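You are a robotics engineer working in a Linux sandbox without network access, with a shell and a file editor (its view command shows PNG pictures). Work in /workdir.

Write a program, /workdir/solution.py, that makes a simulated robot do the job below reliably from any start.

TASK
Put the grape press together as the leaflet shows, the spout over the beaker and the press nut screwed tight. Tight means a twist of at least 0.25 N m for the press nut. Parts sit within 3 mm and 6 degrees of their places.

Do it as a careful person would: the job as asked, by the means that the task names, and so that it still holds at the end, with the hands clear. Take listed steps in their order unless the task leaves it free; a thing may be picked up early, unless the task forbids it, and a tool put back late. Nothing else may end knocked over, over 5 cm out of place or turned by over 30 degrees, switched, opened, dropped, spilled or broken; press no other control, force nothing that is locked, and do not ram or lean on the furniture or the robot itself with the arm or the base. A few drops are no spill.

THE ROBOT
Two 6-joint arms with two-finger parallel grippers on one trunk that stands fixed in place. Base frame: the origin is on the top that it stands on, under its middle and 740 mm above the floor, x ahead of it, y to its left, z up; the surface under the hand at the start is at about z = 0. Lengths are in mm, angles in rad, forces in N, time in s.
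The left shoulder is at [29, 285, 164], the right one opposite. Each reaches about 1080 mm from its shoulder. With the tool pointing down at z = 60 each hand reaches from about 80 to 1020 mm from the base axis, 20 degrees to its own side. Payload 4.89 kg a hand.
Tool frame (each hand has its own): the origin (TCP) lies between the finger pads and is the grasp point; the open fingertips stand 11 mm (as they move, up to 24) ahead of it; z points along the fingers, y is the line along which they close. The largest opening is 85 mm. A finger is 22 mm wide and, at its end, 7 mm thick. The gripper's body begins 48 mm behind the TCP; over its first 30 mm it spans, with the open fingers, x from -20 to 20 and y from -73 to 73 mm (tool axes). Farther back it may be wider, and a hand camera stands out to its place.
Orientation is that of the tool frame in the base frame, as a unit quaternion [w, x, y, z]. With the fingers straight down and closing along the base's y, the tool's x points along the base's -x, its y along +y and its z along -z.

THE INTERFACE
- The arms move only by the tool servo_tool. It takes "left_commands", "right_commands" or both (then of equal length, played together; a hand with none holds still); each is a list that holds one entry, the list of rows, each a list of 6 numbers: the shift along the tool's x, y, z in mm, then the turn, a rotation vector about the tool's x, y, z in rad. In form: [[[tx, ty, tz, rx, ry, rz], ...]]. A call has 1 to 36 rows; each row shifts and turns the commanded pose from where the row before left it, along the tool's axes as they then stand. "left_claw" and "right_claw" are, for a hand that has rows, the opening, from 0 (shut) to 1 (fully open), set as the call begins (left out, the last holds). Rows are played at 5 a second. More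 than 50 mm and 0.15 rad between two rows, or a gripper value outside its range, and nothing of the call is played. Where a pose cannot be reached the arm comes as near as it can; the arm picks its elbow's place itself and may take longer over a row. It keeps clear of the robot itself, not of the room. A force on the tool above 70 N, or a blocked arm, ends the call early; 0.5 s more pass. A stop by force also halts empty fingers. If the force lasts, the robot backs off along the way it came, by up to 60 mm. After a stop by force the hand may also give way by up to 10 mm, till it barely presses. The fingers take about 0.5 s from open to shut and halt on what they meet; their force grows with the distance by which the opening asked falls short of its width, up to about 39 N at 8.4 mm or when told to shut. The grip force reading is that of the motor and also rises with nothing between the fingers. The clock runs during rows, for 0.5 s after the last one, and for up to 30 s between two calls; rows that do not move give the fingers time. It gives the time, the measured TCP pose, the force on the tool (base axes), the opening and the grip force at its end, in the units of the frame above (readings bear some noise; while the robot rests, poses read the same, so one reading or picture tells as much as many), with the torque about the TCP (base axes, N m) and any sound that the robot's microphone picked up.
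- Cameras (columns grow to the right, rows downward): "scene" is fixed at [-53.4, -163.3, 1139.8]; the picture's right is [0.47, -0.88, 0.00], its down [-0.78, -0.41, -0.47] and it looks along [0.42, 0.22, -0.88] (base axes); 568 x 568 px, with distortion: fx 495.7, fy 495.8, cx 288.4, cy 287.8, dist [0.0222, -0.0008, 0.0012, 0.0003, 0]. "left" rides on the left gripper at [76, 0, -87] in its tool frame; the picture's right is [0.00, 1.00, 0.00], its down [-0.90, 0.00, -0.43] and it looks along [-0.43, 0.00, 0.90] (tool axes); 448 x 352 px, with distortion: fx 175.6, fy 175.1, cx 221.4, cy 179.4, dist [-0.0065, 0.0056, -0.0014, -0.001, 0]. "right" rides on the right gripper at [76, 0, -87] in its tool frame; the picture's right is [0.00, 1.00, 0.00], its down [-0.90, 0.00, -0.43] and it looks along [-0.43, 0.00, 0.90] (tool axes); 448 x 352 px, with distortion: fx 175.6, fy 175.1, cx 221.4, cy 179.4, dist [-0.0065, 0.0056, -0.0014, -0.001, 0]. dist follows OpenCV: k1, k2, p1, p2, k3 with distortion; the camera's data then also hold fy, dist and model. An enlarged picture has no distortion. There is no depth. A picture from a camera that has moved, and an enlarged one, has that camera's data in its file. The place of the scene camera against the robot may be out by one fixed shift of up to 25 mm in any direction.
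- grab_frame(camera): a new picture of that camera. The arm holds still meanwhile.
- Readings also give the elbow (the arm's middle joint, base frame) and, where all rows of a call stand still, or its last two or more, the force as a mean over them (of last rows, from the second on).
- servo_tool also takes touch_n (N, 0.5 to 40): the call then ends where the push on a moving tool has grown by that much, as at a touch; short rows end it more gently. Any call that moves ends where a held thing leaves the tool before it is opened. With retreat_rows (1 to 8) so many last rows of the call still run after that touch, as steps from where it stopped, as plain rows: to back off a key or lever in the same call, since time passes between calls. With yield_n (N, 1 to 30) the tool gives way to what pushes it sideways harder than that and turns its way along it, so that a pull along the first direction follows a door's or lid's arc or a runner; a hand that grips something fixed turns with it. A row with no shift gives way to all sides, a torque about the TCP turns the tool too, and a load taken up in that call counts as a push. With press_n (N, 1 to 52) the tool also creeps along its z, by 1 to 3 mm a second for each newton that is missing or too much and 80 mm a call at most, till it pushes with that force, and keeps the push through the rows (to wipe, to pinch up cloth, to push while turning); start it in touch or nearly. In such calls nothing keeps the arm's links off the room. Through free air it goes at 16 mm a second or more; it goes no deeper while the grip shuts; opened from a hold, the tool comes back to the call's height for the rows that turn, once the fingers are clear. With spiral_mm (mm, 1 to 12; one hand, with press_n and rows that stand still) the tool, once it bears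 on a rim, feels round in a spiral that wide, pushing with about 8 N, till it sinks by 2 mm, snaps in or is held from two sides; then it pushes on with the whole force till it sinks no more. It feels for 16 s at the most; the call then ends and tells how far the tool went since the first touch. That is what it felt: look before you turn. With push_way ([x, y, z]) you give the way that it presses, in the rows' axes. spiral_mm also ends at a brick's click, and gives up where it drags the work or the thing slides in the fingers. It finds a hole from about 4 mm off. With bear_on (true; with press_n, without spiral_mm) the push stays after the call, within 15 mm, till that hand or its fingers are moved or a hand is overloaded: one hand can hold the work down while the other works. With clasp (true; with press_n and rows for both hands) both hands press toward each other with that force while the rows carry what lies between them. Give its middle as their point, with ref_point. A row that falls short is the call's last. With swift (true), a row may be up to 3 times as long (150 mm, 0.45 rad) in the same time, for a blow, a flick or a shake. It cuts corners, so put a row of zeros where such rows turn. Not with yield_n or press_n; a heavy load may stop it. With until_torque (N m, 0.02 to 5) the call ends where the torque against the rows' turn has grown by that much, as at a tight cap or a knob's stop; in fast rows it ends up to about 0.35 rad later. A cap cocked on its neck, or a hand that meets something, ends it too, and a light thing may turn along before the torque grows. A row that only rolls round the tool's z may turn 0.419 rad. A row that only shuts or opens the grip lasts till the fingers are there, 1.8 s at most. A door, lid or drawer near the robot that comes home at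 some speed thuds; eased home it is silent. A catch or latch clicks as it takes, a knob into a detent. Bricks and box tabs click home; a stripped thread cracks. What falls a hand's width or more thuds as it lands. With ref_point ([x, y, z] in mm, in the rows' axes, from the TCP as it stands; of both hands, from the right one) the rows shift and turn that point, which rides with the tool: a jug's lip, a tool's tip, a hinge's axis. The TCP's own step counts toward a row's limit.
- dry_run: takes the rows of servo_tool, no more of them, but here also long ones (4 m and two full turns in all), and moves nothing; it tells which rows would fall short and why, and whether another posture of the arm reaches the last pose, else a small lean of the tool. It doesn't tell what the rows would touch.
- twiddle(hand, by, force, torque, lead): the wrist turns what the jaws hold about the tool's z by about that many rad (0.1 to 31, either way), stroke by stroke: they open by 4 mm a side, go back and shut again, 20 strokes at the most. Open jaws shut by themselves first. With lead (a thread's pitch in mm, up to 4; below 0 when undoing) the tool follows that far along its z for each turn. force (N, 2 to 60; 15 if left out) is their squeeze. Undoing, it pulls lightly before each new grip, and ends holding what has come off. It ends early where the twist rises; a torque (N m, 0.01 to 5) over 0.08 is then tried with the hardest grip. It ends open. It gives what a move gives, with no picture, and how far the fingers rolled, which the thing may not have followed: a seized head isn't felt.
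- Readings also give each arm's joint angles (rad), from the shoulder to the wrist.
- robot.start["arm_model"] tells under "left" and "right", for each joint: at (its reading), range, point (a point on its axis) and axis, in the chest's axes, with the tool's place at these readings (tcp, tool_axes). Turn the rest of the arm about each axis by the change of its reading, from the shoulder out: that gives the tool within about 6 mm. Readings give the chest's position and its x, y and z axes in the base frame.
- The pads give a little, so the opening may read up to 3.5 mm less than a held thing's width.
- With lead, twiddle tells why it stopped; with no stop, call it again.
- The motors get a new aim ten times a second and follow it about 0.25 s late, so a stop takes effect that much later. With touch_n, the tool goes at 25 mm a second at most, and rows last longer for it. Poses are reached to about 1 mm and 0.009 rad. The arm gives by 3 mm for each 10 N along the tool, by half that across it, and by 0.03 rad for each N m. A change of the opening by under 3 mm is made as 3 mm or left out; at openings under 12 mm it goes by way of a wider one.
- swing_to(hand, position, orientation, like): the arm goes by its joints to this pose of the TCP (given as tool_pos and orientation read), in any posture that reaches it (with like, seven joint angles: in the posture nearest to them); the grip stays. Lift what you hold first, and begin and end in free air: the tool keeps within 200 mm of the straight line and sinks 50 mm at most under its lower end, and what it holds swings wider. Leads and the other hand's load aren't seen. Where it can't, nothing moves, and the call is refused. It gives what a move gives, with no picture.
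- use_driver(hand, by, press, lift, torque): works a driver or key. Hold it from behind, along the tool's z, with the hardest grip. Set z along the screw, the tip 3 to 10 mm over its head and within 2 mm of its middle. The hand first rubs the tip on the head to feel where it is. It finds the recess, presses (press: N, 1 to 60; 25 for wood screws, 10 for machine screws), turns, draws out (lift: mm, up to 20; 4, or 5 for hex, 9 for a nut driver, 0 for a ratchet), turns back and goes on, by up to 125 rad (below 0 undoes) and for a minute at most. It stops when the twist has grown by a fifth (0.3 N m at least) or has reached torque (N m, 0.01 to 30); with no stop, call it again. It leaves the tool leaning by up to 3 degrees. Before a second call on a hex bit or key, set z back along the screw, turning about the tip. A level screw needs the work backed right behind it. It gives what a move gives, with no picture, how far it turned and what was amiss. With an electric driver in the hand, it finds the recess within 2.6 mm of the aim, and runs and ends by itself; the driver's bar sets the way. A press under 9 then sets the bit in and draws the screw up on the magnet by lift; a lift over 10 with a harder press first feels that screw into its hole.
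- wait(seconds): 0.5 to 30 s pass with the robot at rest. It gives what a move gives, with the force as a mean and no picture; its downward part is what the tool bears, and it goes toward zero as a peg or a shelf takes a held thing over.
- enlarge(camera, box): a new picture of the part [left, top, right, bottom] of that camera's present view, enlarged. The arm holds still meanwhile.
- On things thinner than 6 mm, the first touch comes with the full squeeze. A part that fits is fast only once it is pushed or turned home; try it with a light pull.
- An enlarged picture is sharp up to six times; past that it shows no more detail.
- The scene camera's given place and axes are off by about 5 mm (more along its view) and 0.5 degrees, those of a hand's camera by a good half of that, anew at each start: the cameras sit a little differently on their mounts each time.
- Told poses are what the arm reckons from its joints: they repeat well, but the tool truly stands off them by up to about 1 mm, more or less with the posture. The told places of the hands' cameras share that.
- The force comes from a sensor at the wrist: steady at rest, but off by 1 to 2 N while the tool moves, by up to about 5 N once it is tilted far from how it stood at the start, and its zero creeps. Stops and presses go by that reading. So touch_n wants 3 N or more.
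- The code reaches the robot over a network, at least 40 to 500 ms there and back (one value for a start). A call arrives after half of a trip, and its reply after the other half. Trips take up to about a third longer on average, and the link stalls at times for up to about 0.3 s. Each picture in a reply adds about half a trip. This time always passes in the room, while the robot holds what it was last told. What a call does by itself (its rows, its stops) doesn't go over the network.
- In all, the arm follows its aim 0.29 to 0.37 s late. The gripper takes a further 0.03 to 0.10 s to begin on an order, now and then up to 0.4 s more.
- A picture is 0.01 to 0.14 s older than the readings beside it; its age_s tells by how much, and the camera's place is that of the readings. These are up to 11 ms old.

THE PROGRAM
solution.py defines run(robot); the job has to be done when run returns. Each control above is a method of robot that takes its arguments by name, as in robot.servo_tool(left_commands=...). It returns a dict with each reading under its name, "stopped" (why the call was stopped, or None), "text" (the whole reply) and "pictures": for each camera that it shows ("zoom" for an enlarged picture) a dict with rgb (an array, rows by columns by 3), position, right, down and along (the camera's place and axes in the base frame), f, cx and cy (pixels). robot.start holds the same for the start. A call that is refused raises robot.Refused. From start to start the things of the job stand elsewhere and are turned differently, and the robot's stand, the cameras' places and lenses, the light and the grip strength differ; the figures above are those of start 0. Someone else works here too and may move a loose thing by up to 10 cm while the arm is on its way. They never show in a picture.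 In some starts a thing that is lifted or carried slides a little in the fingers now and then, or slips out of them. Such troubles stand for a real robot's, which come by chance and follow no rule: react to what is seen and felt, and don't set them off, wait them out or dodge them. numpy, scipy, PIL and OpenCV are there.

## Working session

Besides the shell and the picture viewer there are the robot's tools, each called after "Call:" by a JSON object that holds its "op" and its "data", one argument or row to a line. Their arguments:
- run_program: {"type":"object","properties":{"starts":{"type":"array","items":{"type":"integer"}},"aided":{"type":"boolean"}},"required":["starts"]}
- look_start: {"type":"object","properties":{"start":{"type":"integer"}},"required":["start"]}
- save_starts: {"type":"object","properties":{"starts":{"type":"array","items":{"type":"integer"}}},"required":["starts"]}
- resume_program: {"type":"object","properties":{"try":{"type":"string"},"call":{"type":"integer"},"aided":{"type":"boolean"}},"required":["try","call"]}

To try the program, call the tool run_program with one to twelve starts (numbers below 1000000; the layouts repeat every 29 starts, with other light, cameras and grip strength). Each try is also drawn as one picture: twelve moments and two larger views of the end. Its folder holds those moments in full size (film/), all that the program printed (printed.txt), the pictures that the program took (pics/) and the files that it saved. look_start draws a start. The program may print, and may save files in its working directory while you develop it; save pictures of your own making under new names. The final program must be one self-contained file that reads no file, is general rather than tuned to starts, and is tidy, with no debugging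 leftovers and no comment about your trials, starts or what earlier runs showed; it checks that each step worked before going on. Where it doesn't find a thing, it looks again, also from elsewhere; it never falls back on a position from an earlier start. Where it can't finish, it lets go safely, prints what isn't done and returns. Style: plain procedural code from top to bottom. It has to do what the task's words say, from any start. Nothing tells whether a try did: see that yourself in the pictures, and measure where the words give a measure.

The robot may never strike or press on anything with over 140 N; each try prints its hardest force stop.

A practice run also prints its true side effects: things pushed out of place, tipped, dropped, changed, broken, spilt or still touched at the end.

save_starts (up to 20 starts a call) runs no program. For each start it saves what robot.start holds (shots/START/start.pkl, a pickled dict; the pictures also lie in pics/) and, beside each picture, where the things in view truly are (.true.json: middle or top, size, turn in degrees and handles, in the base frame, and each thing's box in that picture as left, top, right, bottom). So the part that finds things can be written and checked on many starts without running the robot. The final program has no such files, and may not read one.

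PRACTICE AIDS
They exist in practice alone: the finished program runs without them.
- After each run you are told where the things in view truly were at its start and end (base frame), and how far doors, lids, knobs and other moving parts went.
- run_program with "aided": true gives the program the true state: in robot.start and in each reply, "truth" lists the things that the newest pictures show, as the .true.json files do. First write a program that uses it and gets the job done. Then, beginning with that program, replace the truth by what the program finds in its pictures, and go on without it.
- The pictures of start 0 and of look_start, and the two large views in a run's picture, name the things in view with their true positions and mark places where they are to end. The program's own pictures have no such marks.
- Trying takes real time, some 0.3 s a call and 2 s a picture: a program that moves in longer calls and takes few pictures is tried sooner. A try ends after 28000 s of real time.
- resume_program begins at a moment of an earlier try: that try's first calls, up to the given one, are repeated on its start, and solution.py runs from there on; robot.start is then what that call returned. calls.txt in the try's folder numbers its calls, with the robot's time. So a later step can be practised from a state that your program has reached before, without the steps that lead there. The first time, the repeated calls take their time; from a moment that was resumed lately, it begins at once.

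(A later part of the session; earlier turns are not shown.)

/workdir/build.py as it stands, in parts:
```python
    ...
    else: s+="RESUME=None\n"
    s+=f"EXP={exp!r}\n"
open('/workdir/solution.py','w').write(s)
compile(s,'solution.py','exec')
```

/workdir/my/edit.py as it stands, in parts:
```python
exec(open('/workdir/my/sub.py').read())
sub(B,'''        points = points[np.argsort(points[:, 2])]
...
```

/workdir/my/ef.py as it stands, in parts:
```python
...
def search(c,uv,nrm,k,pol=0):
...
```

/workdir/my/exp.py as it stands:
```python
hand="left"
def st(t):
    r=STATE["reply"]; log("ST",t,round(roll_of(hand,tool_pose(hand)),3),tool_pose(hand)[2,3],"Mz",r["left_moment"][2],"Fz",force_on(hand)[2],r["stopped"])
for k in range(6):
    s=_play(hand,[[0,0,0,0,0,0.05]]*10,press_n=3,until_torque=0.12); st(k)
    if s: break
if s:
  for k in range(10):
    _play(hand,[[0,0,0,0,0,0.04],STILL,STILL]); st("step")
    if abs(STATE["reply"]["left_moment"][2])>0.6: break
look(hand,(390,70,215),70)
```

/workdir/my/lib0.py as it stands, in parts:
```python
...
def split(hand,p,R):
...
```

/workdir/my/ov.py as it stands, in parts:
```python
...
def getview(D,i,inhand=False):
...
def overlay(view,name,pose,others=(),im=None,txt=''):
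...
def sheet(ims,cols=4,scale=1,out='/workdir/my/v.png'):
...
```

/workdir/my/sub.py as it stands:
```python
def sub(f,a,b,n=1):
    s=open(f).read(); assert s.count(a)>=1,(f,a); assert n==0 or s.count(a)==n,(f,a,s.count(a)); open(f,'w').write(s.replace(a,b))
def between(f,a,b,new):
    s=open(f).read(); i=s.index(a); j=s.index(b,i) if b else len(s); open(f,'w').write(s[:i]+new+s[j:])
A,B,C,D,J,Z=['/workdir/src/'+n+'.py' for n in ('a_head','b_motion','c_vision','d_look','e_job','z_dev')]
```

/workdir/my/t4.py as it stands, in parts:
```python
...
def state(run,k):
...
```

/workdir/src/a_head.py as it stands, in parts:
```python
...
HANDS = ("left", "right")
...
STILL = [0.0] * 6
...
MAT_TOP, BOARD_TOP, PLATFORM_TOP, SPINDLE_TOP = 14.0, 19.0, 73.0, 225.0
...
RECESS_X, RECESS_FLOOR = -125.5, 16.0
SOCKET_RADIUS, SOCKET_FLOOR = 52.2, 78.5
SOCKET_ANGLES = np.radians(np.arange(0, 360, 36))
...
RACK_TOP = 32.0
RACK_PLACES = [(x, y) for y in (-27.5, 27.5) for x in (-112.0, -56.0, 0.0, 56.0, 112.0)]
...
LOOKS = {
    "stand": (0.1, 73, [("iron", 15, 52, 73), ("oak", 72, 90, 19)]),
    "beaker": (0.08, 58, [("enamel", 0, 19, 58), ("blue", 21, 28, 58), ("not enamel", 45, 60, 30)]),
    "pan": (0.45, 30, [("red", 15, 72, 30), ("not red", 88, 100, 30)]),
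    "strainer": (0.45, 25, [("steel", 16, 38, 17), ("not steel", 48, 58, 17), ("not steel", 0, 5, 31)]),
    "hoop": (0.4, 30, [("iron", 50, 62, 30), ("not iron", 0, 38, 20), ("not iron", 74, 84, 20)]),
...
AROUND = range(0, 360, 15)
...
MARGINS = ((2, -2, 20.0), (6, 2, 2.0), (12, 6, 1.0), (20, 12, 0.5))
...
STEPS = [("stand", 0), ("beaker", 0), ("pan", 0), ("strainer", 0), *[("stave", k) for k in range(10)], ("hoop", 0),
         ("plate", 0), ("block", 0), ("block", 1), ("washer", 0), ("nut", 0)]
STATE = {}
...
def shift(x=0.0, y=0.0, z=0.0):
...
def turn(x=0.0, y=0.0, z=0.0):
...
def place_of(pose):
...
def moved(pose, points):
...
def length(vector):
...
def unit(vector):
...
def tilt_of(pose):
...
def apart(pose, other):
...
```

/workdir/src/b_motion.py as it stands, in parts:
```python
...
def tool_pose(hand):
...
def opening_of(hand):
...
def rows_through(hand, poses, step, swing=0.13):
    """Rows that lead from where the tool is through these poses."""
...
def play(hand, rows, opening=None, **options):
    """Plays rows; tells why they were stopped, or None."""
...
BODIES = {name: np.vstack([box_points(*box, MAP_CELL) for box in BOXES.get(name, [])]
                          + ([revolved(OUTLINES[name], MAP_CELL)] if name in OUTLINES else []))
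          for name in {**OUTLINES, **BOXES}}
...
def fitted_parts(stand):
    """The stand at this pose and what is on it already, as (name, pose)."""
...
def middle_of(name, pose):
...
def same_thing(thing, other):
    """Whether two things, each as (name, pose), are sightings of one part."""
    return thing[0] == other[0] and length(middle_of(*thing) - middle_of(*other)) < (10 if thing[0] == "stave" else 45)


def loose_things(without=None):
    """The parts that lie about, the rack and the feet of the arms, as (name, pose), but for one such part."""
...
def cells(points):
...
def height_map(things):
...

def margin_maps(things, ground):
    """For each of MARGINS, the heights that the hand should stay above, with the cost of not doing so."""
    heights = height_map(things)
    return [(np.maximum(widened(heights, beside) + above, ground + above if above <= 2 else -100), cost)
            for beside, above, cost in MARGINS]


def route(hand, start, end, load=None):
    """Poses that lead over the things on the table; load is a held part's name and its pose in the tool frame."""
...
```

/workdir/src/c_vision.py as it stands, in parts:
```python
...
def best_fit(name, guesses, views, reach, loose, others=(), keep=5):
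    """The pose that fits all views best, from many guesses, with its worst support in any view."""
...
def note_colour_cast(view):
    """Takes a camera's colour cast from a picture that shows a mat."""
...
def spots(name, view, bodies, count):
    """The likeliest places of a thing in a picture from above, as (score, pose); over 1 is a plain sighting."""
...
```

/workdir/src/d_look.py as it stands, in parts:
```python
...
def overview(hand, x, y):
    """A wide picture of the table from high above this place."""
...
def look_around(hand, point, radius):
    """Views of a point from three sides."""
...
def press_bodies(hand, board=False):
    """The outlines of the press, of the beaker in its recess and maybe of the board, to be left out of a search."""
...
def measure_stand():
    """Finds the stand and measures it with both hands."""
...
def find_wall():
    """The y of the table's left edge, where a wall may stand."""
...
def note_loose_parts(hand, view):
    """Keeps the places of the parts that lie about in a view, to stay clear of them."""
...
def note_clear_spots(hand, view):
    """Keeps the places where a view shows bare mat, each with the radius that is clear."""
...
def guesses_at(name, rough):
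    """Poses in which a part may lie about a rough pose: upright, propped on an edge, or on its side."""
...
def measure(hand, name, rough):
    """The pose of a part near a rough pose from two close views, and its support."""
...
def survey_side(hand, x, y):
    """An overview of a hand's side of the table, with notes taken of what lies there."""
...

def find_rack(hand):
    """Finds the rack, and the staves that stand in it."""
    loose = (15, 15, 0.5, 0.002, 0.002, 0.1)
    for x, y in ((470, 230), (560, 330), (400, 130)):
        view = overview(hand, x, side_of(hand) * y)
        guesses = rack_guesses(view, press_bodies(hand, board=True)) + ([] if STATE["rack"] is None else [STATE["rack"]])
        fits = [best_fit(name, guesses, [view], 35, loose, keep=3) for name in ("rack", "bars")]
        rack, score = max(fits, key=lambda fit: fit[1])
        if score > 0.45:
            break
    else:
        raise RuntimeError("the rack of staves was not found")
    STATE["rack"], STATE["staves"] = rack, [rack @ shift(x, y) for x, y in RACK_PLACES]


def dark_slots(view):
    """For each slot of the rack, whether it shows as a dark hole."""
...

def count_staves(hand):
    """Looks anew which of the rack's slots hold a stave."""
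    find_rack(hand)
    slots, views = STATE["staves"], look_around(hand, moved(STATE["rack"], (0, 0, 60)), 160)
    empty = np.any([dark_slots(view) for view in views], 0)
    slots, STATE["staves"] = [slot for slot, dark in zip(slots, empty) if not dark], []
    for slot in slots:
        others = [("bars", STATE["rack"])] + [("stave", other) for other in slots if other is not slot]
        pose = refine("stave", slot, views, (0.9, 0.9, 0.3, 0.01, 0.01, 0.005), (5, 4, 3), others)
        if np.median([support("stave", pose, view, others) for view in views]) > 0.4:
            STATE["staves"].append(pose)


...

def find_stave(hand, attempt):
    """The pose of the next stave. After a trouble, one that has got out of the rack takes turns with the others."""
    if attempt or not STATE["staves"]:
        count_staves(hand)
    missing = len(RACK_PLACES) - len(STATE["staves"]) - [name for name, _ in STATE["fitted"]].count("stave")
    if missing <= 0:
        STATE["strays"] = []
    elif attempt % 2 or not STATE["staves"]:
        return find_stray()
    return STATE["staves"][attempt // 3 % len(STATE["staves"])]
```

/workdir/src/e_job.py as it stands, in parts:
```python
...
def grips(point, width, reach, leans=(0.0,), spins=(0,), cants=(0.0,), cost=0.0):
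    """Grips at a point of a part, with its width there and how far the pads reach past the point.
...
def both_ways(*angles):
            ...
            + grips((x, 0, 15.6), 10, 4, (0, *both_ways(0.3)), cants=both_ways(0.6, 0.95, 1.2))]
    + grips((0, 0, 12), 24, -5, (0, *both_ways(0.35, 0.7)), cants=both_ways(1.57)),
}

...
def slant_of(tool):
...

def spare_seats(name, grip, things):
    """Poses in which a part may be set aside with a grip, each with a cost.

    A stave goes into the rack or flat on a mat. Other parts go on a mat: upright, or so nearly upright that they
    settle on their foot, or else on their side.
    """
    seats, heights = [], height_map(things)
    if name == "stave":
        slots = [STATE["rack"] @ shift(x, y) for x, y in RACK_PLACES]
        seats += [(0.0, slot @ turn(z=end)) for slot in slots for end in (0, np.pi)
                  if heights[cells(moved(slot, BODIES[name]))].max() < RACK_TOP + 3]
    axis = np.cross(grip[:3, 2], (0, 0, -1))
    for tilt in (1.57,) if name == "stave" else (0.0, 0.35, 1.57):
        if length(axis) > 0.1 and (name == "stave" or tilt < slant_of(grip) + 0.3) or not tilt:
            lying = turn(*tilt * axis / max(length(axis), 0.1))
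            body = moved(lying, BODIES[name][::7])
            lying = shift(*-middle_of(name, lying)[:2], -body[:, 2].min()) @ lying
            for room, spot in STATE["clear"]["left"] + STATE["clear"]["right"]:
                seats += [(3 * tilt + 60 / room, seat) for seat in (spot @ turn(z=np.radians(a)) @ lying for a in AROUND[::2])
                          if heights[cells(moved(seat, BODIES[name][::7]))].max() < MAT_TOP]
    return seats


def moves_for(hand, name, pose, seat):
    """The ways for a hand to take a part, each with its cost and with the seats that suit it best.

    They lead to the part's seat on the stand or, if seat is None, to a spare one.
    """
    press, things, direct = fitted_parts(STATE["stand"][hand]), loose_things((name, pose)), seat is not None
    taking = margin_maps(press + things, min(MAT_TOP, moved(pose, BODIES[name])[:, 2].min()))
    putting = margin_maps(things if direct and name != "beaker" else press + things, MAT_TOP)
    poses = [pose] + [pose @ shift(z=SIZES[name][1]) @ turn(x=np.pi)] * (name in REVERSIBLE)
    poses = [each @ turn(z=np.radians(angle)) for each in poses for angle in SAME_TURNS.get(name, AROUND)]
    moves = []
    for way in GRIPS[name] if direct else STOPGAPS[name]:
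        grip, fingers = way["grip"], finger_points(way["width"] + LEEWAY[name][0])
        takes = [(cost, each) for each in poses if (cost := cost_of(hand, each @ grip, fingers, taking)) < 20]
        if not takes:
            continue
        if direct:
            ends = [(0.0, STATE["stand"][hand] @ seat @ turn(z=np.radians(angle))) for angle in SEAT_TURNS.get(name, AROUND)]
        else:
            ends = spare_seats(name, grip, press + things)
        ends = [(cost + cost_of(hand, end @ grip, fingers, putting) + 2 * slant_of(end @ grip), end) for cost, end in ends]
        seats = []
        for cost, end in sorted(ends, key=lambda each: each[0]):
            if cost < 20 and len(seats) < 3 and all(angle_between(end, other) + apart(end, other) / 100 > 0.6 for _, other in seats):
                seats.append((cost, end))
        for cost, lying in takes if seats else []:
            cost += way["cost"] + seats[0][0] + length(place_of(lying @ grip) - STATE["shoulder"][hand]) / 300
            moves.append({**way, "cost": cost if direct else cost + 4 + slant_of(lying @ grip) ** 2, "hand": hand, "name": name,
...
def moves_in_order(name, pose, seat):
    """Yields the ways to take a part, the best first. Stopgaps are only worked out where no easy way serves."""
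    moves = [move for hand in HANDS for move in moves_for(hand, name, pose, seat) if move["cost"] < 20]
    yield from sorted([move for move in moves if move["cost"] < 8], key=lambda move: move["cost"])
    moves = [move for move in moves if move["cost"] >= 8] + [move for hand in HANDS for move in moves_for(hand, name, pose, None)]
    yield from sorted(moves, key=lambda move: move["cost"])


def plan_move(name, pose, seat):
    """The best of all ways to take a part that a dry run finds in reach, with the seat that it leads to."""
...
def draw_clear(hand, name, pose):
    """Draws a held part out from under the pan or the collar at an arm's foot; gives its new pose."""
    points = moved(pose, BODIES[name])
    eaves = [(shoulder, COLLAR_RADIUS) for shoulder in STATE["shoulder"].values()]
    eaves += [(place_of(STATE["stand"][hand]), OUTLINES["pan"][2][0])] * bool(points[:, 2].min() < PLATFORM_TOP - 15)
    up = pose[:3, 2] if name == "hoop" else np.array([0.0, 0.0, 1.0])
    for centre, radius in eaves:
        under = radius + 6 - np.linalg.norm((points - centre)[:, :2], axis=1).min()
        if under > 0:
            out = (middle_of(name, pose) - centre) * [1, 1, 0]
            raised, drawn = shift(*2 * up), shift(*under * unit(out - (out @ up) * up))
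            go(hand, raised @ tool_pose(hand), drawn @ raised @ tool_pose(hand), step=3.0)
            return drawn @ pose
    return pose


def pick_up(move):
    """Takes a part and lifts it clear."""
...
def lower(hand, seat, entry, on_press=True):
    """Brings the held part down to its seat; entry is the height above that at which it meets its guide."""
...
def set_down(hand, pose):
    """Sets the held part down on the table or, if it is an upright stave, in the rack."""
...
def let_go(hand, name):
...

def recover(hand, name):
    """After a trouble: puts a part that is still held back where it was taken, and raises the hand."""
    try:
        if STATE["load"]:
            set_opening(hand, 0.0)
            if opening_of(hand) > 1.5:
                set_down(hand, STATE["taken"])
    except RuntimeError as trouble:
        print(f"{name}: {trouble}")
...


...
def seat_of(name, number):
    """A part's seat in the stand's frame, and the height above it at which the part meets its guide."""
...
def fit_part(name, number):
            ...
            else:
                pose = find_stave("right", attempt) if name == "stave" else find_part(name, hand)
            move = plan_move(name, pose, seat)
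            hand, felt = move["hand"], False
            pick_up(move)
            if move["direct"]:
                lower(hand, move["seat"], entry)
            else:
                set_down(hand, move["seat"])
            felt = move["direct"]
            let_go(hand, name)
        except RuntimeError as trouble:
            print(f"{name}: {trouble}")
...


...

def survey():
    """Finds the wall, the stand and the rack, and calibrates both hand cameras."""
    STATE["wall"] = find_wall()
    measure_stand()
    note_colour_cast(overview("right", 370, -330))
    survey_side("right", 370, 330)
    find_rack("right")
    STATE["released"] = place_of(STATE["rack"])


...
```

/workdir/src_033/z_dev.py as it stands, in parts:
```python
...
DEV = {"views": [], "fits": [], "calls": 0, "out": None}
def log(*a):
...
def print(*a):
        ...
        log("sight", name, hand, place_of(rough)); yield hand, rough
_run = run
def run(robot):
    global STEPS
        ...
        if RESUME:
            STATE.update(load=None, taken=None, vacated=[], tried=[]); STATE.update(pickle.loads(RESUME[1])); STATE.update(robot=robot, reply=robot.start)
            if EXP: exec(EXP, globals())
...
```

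```bash
cd /workdir && python3 - <<'E'
exec(open('/workdir/my/sub.py').read())
sub(B,'''    return thing[0] == other[0] and length(middle_of(*thing) - middle_of(*other)) < (10 if thing[0] == "stave" else 45)
''','''    limit = 12 if "stave" in (thing[0], other[0]) else 45 if thing[0] == other[0] else 28
    return length(middle_of(*thing) - middle_of(*other)) < limit
''')
sub(J,'''OUTLINES["pan"][2][0])]''','''PAN_RADIUS)]''')
sub(A,"SOCKET_RADIUS, SOCKET_FLOOR = 52.2, 78.5","PAN_RADIUS, SOCKET_RADIUS, SOCKET_FLOOR = 78.0, 52.2, 78.5")
sub(J,'''pose[:3, 2] if name == "hoop" else np.array''','''pose[:3, 2] if name != "stave" and tilt_of(pose) < 0.7 else np.array''')
between(J,"def spare_seats(","def moves_for(",'''def spare_seats(name, pose, grip, heights):
    """Poses in which a part may be set aside with a grip, each with a cost.

    A stave goes into the rack or flat on a mat. Other parts go on a mat: upright, or so nearly upright that they
    settle on their foot, or on their side if they lie so already.
    """
    def free(seat, level):
        return heights[cells(moved(seat, BODIES[name][::7]))].max() < level + 3

    seats, tilts = [], (0.0, 0.35, 1.57) if tilt_of(pose) > 1 else (0.0, 0.35)
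    if name == "stave":
        slots = [STATE["rack"] @ shift(x, y) @ turn(z=end) for x, y in RACK_PLACES for end in (0, np.pi)]
        seats, tilts = [(0.0, slot) for slot in slots if free(slot, RACK_TOP)], (1.57,)
    axis = unit(np.cross(grip[:3, 2], (0, 0, -1)) + 0.001 * grip[:3, 1])
    for tilt in tilts:
        lying = turn(*tilt * axis)
        lying = shift(*-middle_of(name, lying)[:2], -moved(lying, BODIES[name])[:, 2].min()) @ lying
        for (room, spot), angle in itertools.product(STATE["clear"]["left"] + STATE["clear"]["right"], AROUND[::2]):
            seat = spot @ turn(z=np.radians(angle)) @ lying
            if free(seat, MAT_TOP):
                seats.append((3 * tilt + 60 / room, seat))
    return seats


''')
sub(J,"ends = spare_seats(name, grip, press + things)","ends = spare_seats(name, pose, grip, heights)")
sub(J,'''    taking = margin_maps(press + things, min(MAT_TOP, moved(pose, BODIES[name])[:, 2].min()))
    putting = margin_maps(things if direct and name != "beaker" else press + things, MAT_TOP)
''','''    heights = height_map(press + things)
    taking = margin_maps(heights, min(MAT_TOP, moved(pose, BODIES[name])[:, 2].min()))
    putting = margin_maps(height_map(things) if direct and name != "beaker" else heights, MAT_TOP)
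''')
sub(B,'''def margin_maps(things, ground):
    """For each of MARGINS, the heights that the hand should stay above, with the cost of not doing so."""
    heights = height_map(things)
''','''def margin_maps(heights, ground):
    """For each of MARGINS, the heights that the hand should stay above, with the cost of not doing so."""
''')
sub(D,'''def find_rack(hand):
    """Finds the rack, and the staves that stand in it."""
    loose = (15, 15, 0.5, 0.002, 0.002, 0.1)
    for x, y in ((470, 230), (560, 330), (400, 130)):
''','''def find_rack():
    """Finds the rack, taking every slot to hold a stave. Gives the hand that saw it."""
    loose = (15, 15, 0.5, 0.002, 0.002, 0.1)
    for hand, (x, y) in itertools.product(HANDS[::-1], ((470, 230), (560, 330), (400, 130))):
''')
sub(D,'''            break
    else:
        raise RuntimeError("the rack of staves was not found")
    STATE["rack"], STATE["staves"] = rack, [rack @ shift(x, y) for x, y in RACK_PLACES]
''','''            STATE["rack"], STATE["staves"] = rack, [rack @ shift(*place) for place in RACK_PLACES]
            return hand
    raise RuntimeError("the rack of staves was not found")
''')
sub(D,'''def count_staves(hand):
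    """Looks anew which of the rack's slots hold a stave."""
    find_rack(hand)
    slots, views = STATE["staves"], look_around(hand, moved(STATE["rack"], (0, 0, 60)), 160)
    empty = np.any([dark_slots(view) for view in views], 0)
    slots, STATE["staves"] = [slot for slot, dark in zip(slots, empty) if not dark], []
''','''def count_staves():
    """Looks anew which of the rack's slots hold a stave."""
    hand = find_rack()
    views = look_around(hand, moved(STATE["rack"], (0, 0, 60)), 160)
    empty = np.any([dark_slots(view) for view in views], 0)
    slots, STATE["staves"] = [slot for slot, dark in zip(STATE["staves"], empty) if not dark], []
''')
sub(D,"def find_stave(hand, attempt):","def find_stave(attempt):")
sub(D,"        count_staves(hand)\n","        count_staves()\n")
sub(J,'find_stave("right", attempt)','find_stave(attempt)')
sub(J,'    find_rack("right")\n','    find_rack()\n')
# dev
sub(Z,'''STATE.update(load=None, taken=None, vacated=[], tried=[]);''','''STATE.update(load=None, taken=None, tried=[], strays=[], clear={h: [] for h in HANDS}, released=np.array([400., -150, 0]));''')
sub(Z,'''_run = run
''','''_stray_staves = stray_staves
def stray_staves(views, things):
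    R = _stray_staves(views, things)
    DEV["fits"].append(dict(name="stave", views=[v["id"] for v in views], pose=R[0][1], score=R[0][0], others=[t for t in things if t[0] in ("stand", "pan", "stave", "bars")], things=things, inhand=False, mount=dict(STATE["mount"])))
    log(f"stray#{len(DEV['fits'])-1} v{[v['id'] for v in views]}", " ".join(f"{s:.2f}{middle_of('stave', p).round()}t{np.degrees(tilt_of(p)):.0f}" for s, p in R)); return R
_support = support
def support(name, pose, view, others=()):
    s = _support(name, pose, view, others); DEV.setdefault("sup", []).append(s); return s
_stray_near = stray_near
def stray_near(place):
    p = _stray_near(place); log("stray_near", place, None if p is None else f"{middle_of('stave', p)} tilt{np.degrees(tilt_of(p)):.0f} wide{p[2,0]:.2f}", [round(s, 2) for s in DEV["sup"][-3:]]); return p
_count_staves = count_staves
def count_staves():
    _count_staves(); log("count", len(STATE["staves"]), "fitted", [n for n, _ in STATE["fitted"]].count("stave"), "v", len(DEV["views"]) - 3, " ".join(f"{np.median(DEV['sup'][i:i+3] or [0]):.2f}" for i in range(DEV["mark"], len(DEV["sup"]), 3)))
_dark_slots = dark_slots
def dark_slots(view):
    DEV["mark"] = len(DEV["sup"]); return _dark_slots(view)
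_travel = travel
def travel(hand, end, opening=None):
    load = STATE["load"]
    if load and DEV.get("drop"):
        DEV["drop"] = False
        rows = rows_through(hand, route(hand, tool_pose(hand), end, load), 40.0); k = int(DEV["rng"].integers(1, len(rows)))
        play(hand, rows[:k]); log("DROP", load[0], "row", k, "of", len(rows), place_of(tool_pose(hand)))
        play(hand, rows[k:k + 2] + [STILL], opening_of(hand) + 14)
        raise RuntimeError("dropped for a test")
    _travel(hand, end, opening)
_fit_part = fit_part
def fit_part(name, number):
    DEV.setdefault("rng", np.random.default_rng(int(1000 * STATE["lens"]["left"]["f"]) + SEED))
    DEV["drop"] = DEV["rng"].random() < DROPS.get(name, 0)
    return _fit_part(name, number)
_run = run
''')
s=open('/workdir/build.py').read()
s=s.replace('''    s+=f"EXP={exp!r}\\n"''','''    import os
    s+=f"EXP={exp!r}\\nDROPS={os.environ.get('DROPS','{}')}\\nSEED={os.environ.get('SEED',0)}\\n"''')
open('/workdir/build.py','w').write(s)
E
cat > my/t7.py <<'E'
exec(open('/workdir/my/t4.py').read().split("ims=[]")[0])
def st(run,k):
    state(run,k); STATE.update(strays=[],clear={h:[] for h in HANDS}); return load('runs/'+run)
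def show(name,pose,num=0):
    seat,_=seat_of(name,num); t=time.time(); out=[]
    for m in itertools.islice(moves_in_order(name,pose,seat),200):
        out.append(m)
        if len(out)>=2 and (m['direct'] or len(out)==200): break
    print(name,len(out),'cpu',round(time.time()-t,1))
    for m in out[:2]:
        a=m['pose']@m['grip']; b=m['seats'][0]
        print('    ',m['hand'],'D' if m['direct'] else 'S',f"c{m['cost']:.1f} w{m['width']} at",place_of(a).round(),'z',a[:3,2].round(1),'put',place_of(b).round(),f"tilt{tilt_of(b):.2f} slant{slant_of(b@m['grip']):.2f}",len(m['seats']))
if __name__=='__main__':
  for run,k,ids,slots,ov in (('033_start83',12,(101,104,105),[9],103),('033_start86',7,(117,118,119),[3,4,6,7,8,9],120)):
    D=st(run,k); views=[getview(D,i) for i in ids]
    rack=STATE['rack']=[F for F in D['fits'] if F['name']=='bars' and F['views'][0]<=ids[-1] and F['score']>0.6][-1]['pose']
    STATE['staves']=[rack@shift(*RACK_PLACES[i]) for i in slots]
    v=getview(D,ov); note_loose_parts('right',v); note_clear_spots('right',v); print([(round(r),p[:2,3].round()) for r,p in STATE['clear']['right']])
    R=stray_staves(views,fitted_parts(STATE['stand']['right'])+loose_things()); print([(round(s,2),middle_of('stave',p).round()) for s,p in R])
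    show('stave',R[0][1],8)
  D=st('033_start103',19); v=getview(D,149); note_loose_parts('left',v); note_clear_spots('left',v); print([(round(r),p[:2,3].round()) for r,p in STATE['clear']['left']])
  views=[getview(D,150),getview(D,151)]; others=[*fitted_parts(STATE["stand"]['left']), ("bars", STATE["rack"])]; loose=(10, 10, 5, 0.15, 0.15, 0.15)
  t=time.time(); pose,s=best_fit('nut',guesses_at('nut',shift(310,190,36)),views[:1],35,loose,others); print(s,place_of(pose),tilt_of(pose))
  pose,s=best_fit('nut',[pose]+guesses_at('nut',shift(*middle_of('nut',pose))),views,8,loose,others,keep=10); print(s,middle_of('nut',pose),tilt_of(pose),time.time()-t)
  sheet([overlay(v,'nut',pose,others) for v in views],2)
  show('nut',pose)
  show('nut',shift(10,150,14)@pose)
E
python3 my/t7.py
```

```text
[(75, array([ 349., -265.])), (69, array([ 269., -387.])), (66, array([ 271., -347.])), (63, array([ 335., -225.])), (59, array([ 319., -295.])), (48, array([ 301., -411.]))]
[(0.73, array([ 409., -149.,   23.])), (0.42, array([ 408., -155.,   44.])), (0.4, array([ 412., -129.,   26.]))]
stave 4 cpu 0.4
     right S c15.7 w26 at [ 410. -146.   45.] z [-0.   0.1 -1. ] put [ 299. -265.   18.] tilt1.57 slant0.00 3
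     right S c15.7 w26 at [ 411. -136.   46.] z [-0.   0.1 -1. ] put [ 399. -265.   18.] tilt1.57 slant0.00 3
[(99, array([ 309., -117.])), (92, array([ 291., -153.])), (82, array([ 315., -191.])), (79, array([343., -95.])), (70, array([275., -95.])), (64, array([ 331., -151.]))]
[(0.52, array([ 417., -165.,   62.])), (0.49, array([ 414., -152.,   47.])), (0.46, array([ 417., -167.,   83.]))]
stave 73 cpu 2.8
     left S c10.8 w26 at [ 402. -168.   68.] z [ 0.4 -0.  -0.9] put [ 439. -273.   14.] tilt0.00 slant0.85 2
     left S c11.0 w26 at [ 402. -168.   68.] z [ 0.4 -0.  -0.9] put [ 439. -273.   14.] tilt0.00 slant0.85 2
[(130, array([389., 364.])), (120, array([397., 324.])), (107, array([355., 388.])), (101, array([417., 394.])), (94, array([367., 296.])), (94, array([427., 296.]))]
0.7042165359762029 [335.01 160.06  13.06] 1.5998223917850973
0.7391212208354322 [333.99 179.38  17.16] 1.7505416858128569 8.906229496002197
nut 0 cpu 0.1
nut 26 cpu 1.5
     left S c9.5 w10 at [315. 314.  52.] z [-0.1  0.5 -0.8] put [427. 300.  19.] tilt0.35 slant0.85 3
     left S c10.2 w10 at [309. 311.  49.] z [ 0.2  0.7 -0.7] put [428. 300.  19.] tilt0.35 slant0.63 3
```

View /workdir/my/v.png

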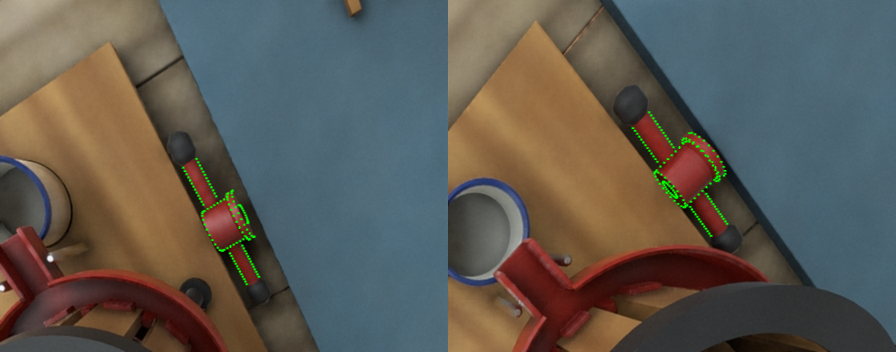

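```bash
cd /workdir && python3 - <<'E'
exec(open('/workdir/my/sub.py').read())
sub(J,'''    + grips((0, 0, 12), 24, -5, (0, *both_ways(0.35, 0.7)), cants=both_ways(1.57)),
''','''    + grips((0, 0, 12), 24, -5, cants=both_ways(1.45, 1.57, 1.7), cost=1)
    + grips((0, 0, 12), 24, 4, (0, *both_ways(0.5)), cants=both_ways(1.57)),
''')
sub(J,'''    """Yields the ways to take a part, the best first. Stopgaps are only worked out where no easy way serves."""
    moves = [move for hand in HANDS for move in moves_for(hand, name, pose, seat) if move["cost"] < 20]
''','''    """Yields the ways to take a part, the best first. Stopgaps are only worked out where no easy way serves."""
    moves = [] if seat is None else [move for hand in HANDS for move in moves_for(hand, name, pose, seat)]
''')
sub(J,'''            hand, felt = move["hand"], False
            pick_up(move)
            if move["direct"]:
                lower(hand, move["seat"], entry)
            else:
                set_down(hand, move["seat"])
            felt = move["direct"]
            let_go(hand, name)
''','''            hand, felt = move["hand"], False
            make_move(move, entry)
            felt = move["direct"]
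''')
sub(J,'''def recover(hand, name):''','''def make_move(move, entry=0.0):
    pick_up(move)
    if move["direct"]:
        lower(move["hand"], move["seat"], entry)
    else:
        set_down(move["hand"], move["seat"])
    let_go(move["hand"], move["name"])


def recover(hand, name):''')
sub(J,'''def survey():
    """Finds the wall, the stand and the rack, and calibrates both hand cameras."""
    STATE["wall"] = find_wall()
    measure_stand()
    note_colour_cast(overview("right", 370, -330))
    survey_side("right", 370, 330)
    find_rack()
    STATE["released"] = place_of(STATE["rack"])
''','''def clear_beside_stand(hand):
    """Sets aside a part that lies on its side next to the stand, where the press would later leave no room to grip."""
    for _ in range(4):
        view, name, taker = survey_side(hand, 370, 330), "stand", hand
        seen = [(name, *spots(name, view, press_bodies(hand, board=True), 1)[0]) for name in LOOKS if name != "stand"]
        try:
            for name, score, rough in seen:
                if score > 0.5 and apart(rough, STATE["stand"][hand]) < 160:
                    pose, score = measure(hand, name, rough)
                    if score > 0.55 and tilt_of(pose) > 1:
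                        move = plan_move(name, pose, None)
                        taker = move["hand"]
                        make_move(move)
            return
        except RuntimeError as trouble:
            print(f"{name}: {trouble}")
            recover(taker, name)


def survey():
    """Finds the wall, the stand and the rack, calibrates both hand cameras, and makes room beside the stand."""
    STATE["wall"] = find_wall()
    measure_stand()
    note_colour_cast(overview("right", 370, -330))
    find_rack()
    STATE["released"] = place_of(STATE["rack"])
    for hand in HANDS[::-1]:
        clear_beside_stand(hand)
''')
sub(J,'''        view, name, taker = survey_side(hand, 370, 330), "stand", hand
''','''        view, taker = survey_side(hand, 370, 330), hand
''')
E
cat > my/t8.py <<'E'
exec(open('/workdir/my/t7.py').read().split("if __name__")[0])
D=st('033_start103',2); v=getview(D,19); note_loose_parts('left',v); note_clear_spots('left',v); print([(round(r),p[:2,3].round()) for r,p in STATE['clear']['left']])
print([(n,round(spots(n,v,press_bodies('left',True),1)[0][0],1),round(apart(spots(n,v,press_bodies('left',True),1)[0][1],STATE['stand']['left']))) for n in LOOKS])
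views=[getview(D,150),getview(D,151)]; others=[*fitted_parts(STATE["stand"]['left']), ("bars", STATE["rack"])]; loose=(10, 10, 5, 0.15, 0.15, 0.15)
pose,s=best_fit('nut',guesses_at('nut',shift(334,179,17)),views,8,loose,others,keep=10); print(s,middle_of('nut',pose),tilt_of(pose))
show('nut',pose)
import re
for s in (69,80,34,102):
  L=open(f'runs/033_start{s}/log.txt').read().split('\n'); D=None; step=0
  for i,l in enumerate(L):
    m=re.search(r'=== STEP (\d+)',l)
    if m: step=int(m[1])
    if ' plan ' in l and step not in range(5,14):
        name=l.split()[4]
        if D is None: D=load(f'runs/033_start{s}')
        state(f'033_start{s}',min(step,19)); STATE.update(strays=[],clear={h:[] for h in HANDS})
        if name=='stave': pose=STATE['staves'][0]
        else:
            F=D['fits'][int(re.search(r'fit#(\d+)',L[i-1])[1])]; pose=F['pose']; STATE['mount']=F['mount']
            v=getview(D,F['views'][0]-1); note_loose_parts(v['hand'],v); note_clear_spots(v['hand'],v)
        m=next(moves_in_order(name,pose,seat_of(name,STEPS[step][1])[0]),None)
        old=re.sub(r' dry.*? at',' ',l.split('plan ')[1]).split(' roll')[0]; old=re.sub(r'\s+',' ',old)
        a=m['pose']@m['grip']
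        d=length(np.array([float(x) for x in re.search(r'z\[(.*?)\]',old)[1].split()])-a[:3,2])
        if d>0.15 or m['hand']!=old.split()[0] or m['cost']>7: print(s,old,'| new',m['hand'],m['direct'],round(m['cost'],1),a[:3,2].round(1))
E
python3 my/t8.py
```

```text
[(76, array([342., 276.])), (72, array([290., 392.])), (66, array([382., 266.])), (59, array([332., 316.])), (57, array([422., 258.])), (57, array([314., 358.]))]
[('stand', 0.3, 110), ('beaker', 1.4, 222), ('pan', 1.4, 341), ('strainer', 0.7, 185), ('hoop', 1.9, 465), ('plate', 0.4, 188), ('block', 0.4, 221), ('washer', 3.5, 278), ('nut', 1.5, 133)]
0.5325966724243291 [334.29 172.27  16.72] 1.611071220974406
nut 21 cpu 1.4
     right S c11.4 w10 at [304. 187.  37.] z [-0.1 -0.6 -0.8] put [342. 272.  19.] tilt0.35 slant0.60 3
     right S c11.4 w10 at [304. 187.  37.] z [-0.1 -0.6 -0.8] put [338. 278.  19.] tilt0.35 slant0.60 3
69 right block STOPGAP c8.3 [ 130.8 -289.8 38.3] z[-0.1 -0.6 -0.8] | new left True 3.4 [ 0.2 -0.4 -0.9]
69 right block c2.6 [ 129.5 -199.5 37.5] z[ 0.3 -0.4 -0.9] | new left True 2.2 [ 0.6 -0.  -0.8]
102 right block c4.6 [ 202.5 -256. 39.1] z[ 0.2 -0.4 -0.9] | new left True 2.4 [ 0.5  0.  -0.9]
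```

```bash
cd /workdir && wc -l src/*.py && cat src/a_head.py && cat build.py
```

```text
  202 src/a_head.py
  276 src/b_motion.py
  487 src/c_vision.py
  321 src/d_look.py
  536 src/e_job.py
  121 src/z_dev.py
 1943 total
"""Puts the grape press together as its leaflet shows.

Order: beaker, juice pan, strainer disc, ten staves, top hoop, pressing plate,
two spacer blocks, thrust washer, press nut.

The hand cameras are first calibrated on the press stand. Each part is then found
by its colour, measured by fitting its edges, gripped, measured again in the
fingers, lowered until it is felt to sit, and checked in a new picture.

Lengths are in mm and angles in rad. Poses are 4 x 4 matrices in the base frame.
"""
import itertools

import cv2
import numpy as np
from scipy.spatial.transform import Rotation

# The hands.
HANDS = ("left", "right")
DOWN = np.diag([-1.0, 1.0, -1.0, 1.0])
CAMERA_PLACE = np.array([76.0, 0.0, -87.0])
CAMERA_AXES = np.array([[0.0, 1.0, 0.0], [-0.9028, 0.0, -0.43], [-0.43, 0.0, 0.9028]]).T
FULL_OPENING = 85.0
UPPER_ARM, FOREARM, WRIST_LENGTH, WRIST_STEP, WRIST_OFFSET = 425.0, 392.0, 242.0, 100.0, 127.0
STILL = [0.0] * 6
PARK = (600.0, 340.0, 440.0)
VIEW_HEIGHT, HOVER = 295.0, 50.0
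PALM_LIMIT = 179.0
MOST_STRAIN = 1.3
# The foot of each arm has a collar of this radius and top, under which a flat part can lie.
COLLAR_RADIUS, COLLAR_TOP = 104.0, 80.0

# Beyond this x stand the leaflet and other things, which are taken to be this high.
WORK_DEPTH, UNKNOWN_TOP = 490.0, 235.0
# The y at which a wall is taken to stand until the table's edge has been seen.
NEAREST_WALL = 560.0

# The stand: its frame is on the table under the spindle, the beaker's recess at -x.
MAT_TOP, BOARD_TOP, PLATFORM_TOP, SPINDLE_TOP = 14.0, 19.0, 73.0, 225.0
BOARD_MIDDLE = (-40.25, 0.0, BOARD_TOP)
RECESS_X, RECESS_FLOOR = -125.5, 16.0
PAN_RADIUS, SOCKET_RADIUS, SOCKET_FLOOR = 78.0, 52.2, 78.5
SOCKET_ANGLES = np.radians(np.arange(0, 360, 36))
STAVE_SIZE, CHAMFER = np.array([26.0, 9.0, 100.0]), 1.5
SPOUT = [(x, y, 20) for x in (86, 92, 98, 103) for y in (-7, 0, 7)]
NUT_BAR = [(x, 0, 18) for x in (-53, -40, -27, 27, 40, 53)]
RACK_TOP = 32.0
RACK_PLACES = [(x, y) for y in (-27.5, 27.5) for x in (-112.0, -56.0, 0.0, 56.0, 112.0)]

# Outlines (radius, height) of the round parts, each standing on its foot.
OUTLINES = {
    "beaker": [(0, 0), (26, 3), (26, 42.5), (23.6, 42.5), (23.6, 3.8), (0, 3.8)],
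    "pan": [(6.5, 0), (77.2, 0), (78.1, 24.5), (74.7, 24.7), (75, 4), (13, 4.5), (13, 8.6), (6.5, 8.7)],
    "strainer": [(6.7, 0), (42, 0), (42, 3), (12, 3), (12, 17), (6.7, 17)],
    "hoop": [(61.4, 0.5), (64, 0.5), (64, 18), (47.3, 18), (47.6, 16), (58, 15)],
    "plate": [(6.7, 0), (42, 1.5), (42, 13.8), (22, 13.8), (16, 14), (16, 54.8), (6.7, 54.9)],
    "block": [(6.7, 0), (24.9, 1.5), (24.9, 20.4), (23.5, 22), (6.7, 22)],
    "washer": [(6.7, 0), (20, 1), (20, 4.9), (6.7, 4.9)],
    "nut": [(6.3, 0), (16, 0), (16, 3.5), (14, 3.5), (14, 23.7), (6.3, 23.7)],
    "stand": [(0, 67), (60, 67), (60, 73), (6, 73), (6, 221), (4, 225), (0, 225)],
}

# Colours as log(red / green), log(blue / green) and log(green), each with its spread,
# taken from the mean of the mat's and the table's.
COLOURS = {
    "mat": ((-0.19, 0.16, -0.07), (0.08, 0.08, 0.6)),
    "table": ((0.19, -0.16, 0.07), (0.06, 0.07, 0.6)),
    "red": ((1.0, -0.07, -0.8), (0.35, 0.15, 0.7)),
    "brass": ((0.33, -0.82, 0.15), (0.13, 0.2, 0.7)),
    "iron": ((0.06, 0.04, -0.65), (0.08, 0.08, 0.3)),
    "steel": ((0.08, 0.0, 0.4), (0.07, 0.07, 0.6)),
    "enamel": ((0.06, -0.01, 0.0), (0.07, 0.07, 0.6)),
    "blue": ((-0.1, 0.5, -0.4), (0.13, 0.25, 0.6)),
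    "oak": ((0.36, -0.39, 0.0), (0.08, 0.09, 0.5)),
    "birch": ((0.26, -0.35, 0.35), (0.06, 0.08, 0.3)),
    "walnut": ((0.39, -0.19, -0.7), (0.1, 0.08, 0.35)),
    "hole": ((0.1, 0.0, -2.0), (0.4, 0.4, 0.7)),
}

# How each thing looks from above: the score of a plain sighting, the height that it is sought at, and
# rings (colour, inner radius, outer radius, height) that have that colour or, with "not", lack it.
LOOKS = {
    "stand": (0.1, 73, [("iron", 15, 52, 73), ("oak", 72, 90, 19)]),
    "beaker": (0.08, 58, [("enamel", 0, 19, 58), ("blue", 21, 28, 58), ("not enamel", 45, 60, 30)]),
    "pan": (0.45, 30, [("red", 15, 72, 30), ("not red", 88, 100, 30)]),
    "strainer": (0.45, 25, [("steel", 16, 38, 17), ("not steel", 48, 58, 17), ("not steel", 0, 5, 31)]),
    "hoop": (0.4, 30, [("iron", 50, 62, 30), ("not iron", 0, 38, 20), ("not iron", 74, 84, 20)]),
    "plate": (0.35, 30, [("birch", 26, 39, 28), ("not birch", 0, 15, 40), ("not birch", 50, 60, 20)]),
    "block": (0.06, 32, [("walnut", 9, 21, 32), ("hole", 0, 6, 32), ("not walnut", 36, 46, 25)]),
    "washer": (0.25, 25, [("brass", 9, 17, 25), ("not brass", 25, 32, 25)]),
    "nut": (0.2, 36, [("red", 8, 14, 36), ("not red", 24, 40, 30), ("not red", 0, 4, 36)]),
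}

# Boxes, each given by two corners, that belong to a thing besides its outline.
BOXES = {
    "stand": [((-176, -95, 0), (95, 95, BOARD_TOP)), ((-91, -20, 94), (-85, 20, 94))],
    "pan": [((76, -12, 24), (106, 12, 24))],
    "nut": [((-62, -8, 8), (62, 8, 24))],
    "stave": [((-13, -4.5, 0), (13, 4.5, 100))],
    "bars": [((-135, y - 12, 0), (135, y + 12, 18)) for y in (-27.5, 27.5)],
}

# The turns about its axis (in degrees) with which a part is the same, and those with which it goes on its seat.
AROUND = range(0, 360, 15)
SAME_TURNS = {"pan": (0,), "stave": (0, 180), "nut": (0, 180)}
SEAT_TURNS = {"pan": (0,), "stave": (0, 180), "hoop": range(18, 360, 36)}
REVERSIBLE = ("stave", "block", "washer")

# How much wider than a part the fingers come to it, and how much wider they leave it.
LEEWAY = {"beaker": (16, 10), "pan": (10, 9), "strainer": (14, 8), "stave": (11, 5), "hoop": (12, 7),
          "plate": (14, 6), "block": (14, 6), "washer": (14, 8), "nut": (14, 10)}

# What it costs to bring the hand within these margins beside and above other things.
MARGINS = ((2, -2, 20.0), (6, 2, 2.0), (12, 6, 1.0), (20, 12, 0.5))
MAP_CORNER, MAP_SIZE, MAP_CELL = (-100.0, -800.0), (450, 800), 2.0

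# The radius and the height of each part.
SIZES = {"beaker": (27, 47), "pan": (106, 26), "strainer": (42, 17), "stave": (14, 100), "hoop": (64, 18),
         "plate": (42, 55), "block": (25, 22), "washer": (20, 5), "nut": (62, 24)}

# The heights of the parts' feet on the stand; that of the nut is where its thread takes.
SEAT_HEIGHTS = {"pan": 73.5, "strainer": 82.5, "hoop": 164.0, "plate": 100.0, "block": 155.0, "washer": 199.0,
                "nut": 215.0}
NUT_TIGHT_HEIGHT, NUT_TWIST = 203.5, 0.45

STEPS = [("stand", 0), ("beaker", 0), ("pan", 0), ("strainer", 0), *[("stave", k) for k in range(10)], ("hoop", 0),
         ("plate", 0), ("block", 0), ("block", 1), ("washer", 0), ("nut", 0)]

STATE = {}


# ---------------------------------------------------------------- poses

def shift(x=0.0, y=0.0, z=0.0):
    pose = np.eye(4)
    pose[:3, 3] = x, y, z
    return pose


def turn(x=0.0, y=0.0, z=0.0):
    pose = np.eye(4)
    pose[:3, :3] = cv2.Rodrigues(np.array([x, y, z], float))[0]
    return pose


def turned_about(pose, point, vector):
    return shift(*point) @ turn(*vector) @ shift(*-np.asarray(point)) @ pose


def turn_of(pose):
    return Rotation.from_matrix(pose[:3, :3]).as_rotvec()


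def place_of(pose):
    return pose[:3, 3].copy()


def moved(pose, points):
    return np.asarray(points, float) @ pose[:3, :3].T + pose[:3, 3]


def inverse(pose):
    return np.linalg.inv(pose)


def length(vector):
    return float(np.linalg.norm(vector))


def unit(vector):
    return np.asarray(vector, float) / length(vector)


def heading_of(pose):
    return float(np.arctan2(pose[1, 0], pose[0, 0]))


def tilt_of(pose):
    return float(np.arccos(np.clip(pose[2, 2], -1, 1)))


def apart(pose, other):
    return length(place_of(pose) - place_of(other))


def angle_between(pose, other):
    return length(turn_of(inverse(pose) @ other))


def circle(radius, height, count):
    angles = (np.arange(count) + 0.5) * 2 * np.pi / count
    points = np.stack([radius * np.cos(angles), radius * np.sin(angles), np.full(count, float(height))], 1)
    return points, np.stack([-np.sin(angles), np.cos(angles), np.zeros(count)], 1)


def segment(start, end, spacing=4.0):
    start, end = np.array(start, float), np.array(end, float)
    count = max(3, int(length(end - start) / spacing))
    points = start + np.outer((np.arange(count) + 0.5) / count, end - start)
    return points, np.tile((end - start) / length(end - start), (count, 1))


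# usage: build.py final | dev [last] [run_dir step]
import sys,glob,pickle,re
a=sys.argv[1:]
s=''.join(open(f).read().rstrip()+'\n\n\n' for f in sorted(glob.glob('/workdir/src/[a-y]_*.py'))).rstrip()+'\n'
if a[0] in('dev','exp'):
    exp=open('/workdir/my/exp.py').read() if a[0]=='exp' else None
    s+=open('/workdir/src/z_dev.py').read()
    s+=f"\nLAST={a[1] if len(a)>1 else 99}\n"
    if len(a)>2:
        st=pickle.load(open(f'{a[2]}/state_{a[3]}.pkl','rb'))
        import numpy as np
        st['lens']={h:{**st['lens'][h],'rgb':np.zeros((352,448,0))} for h in ('left','right')}
        s+=f"RESUME=({a[3]},{pickle.dumps(st)!r})\n"
        print(re.search(r'\[(\d+) t\d+\] === STEP '+a[3]+' ',open(a[2]+'/log.txt').read())[0])
    else: s+="RESUME=None\n"
    import os
    s+=f"EXP={exp!r}\nDROPS={os.environ.get('DROPS','{}')}\nSEED={os.environ.get('SEED',0)}\n"
open('/workdir/solution.py','w').write(s)
compile(s,'solution.py','exec')
```

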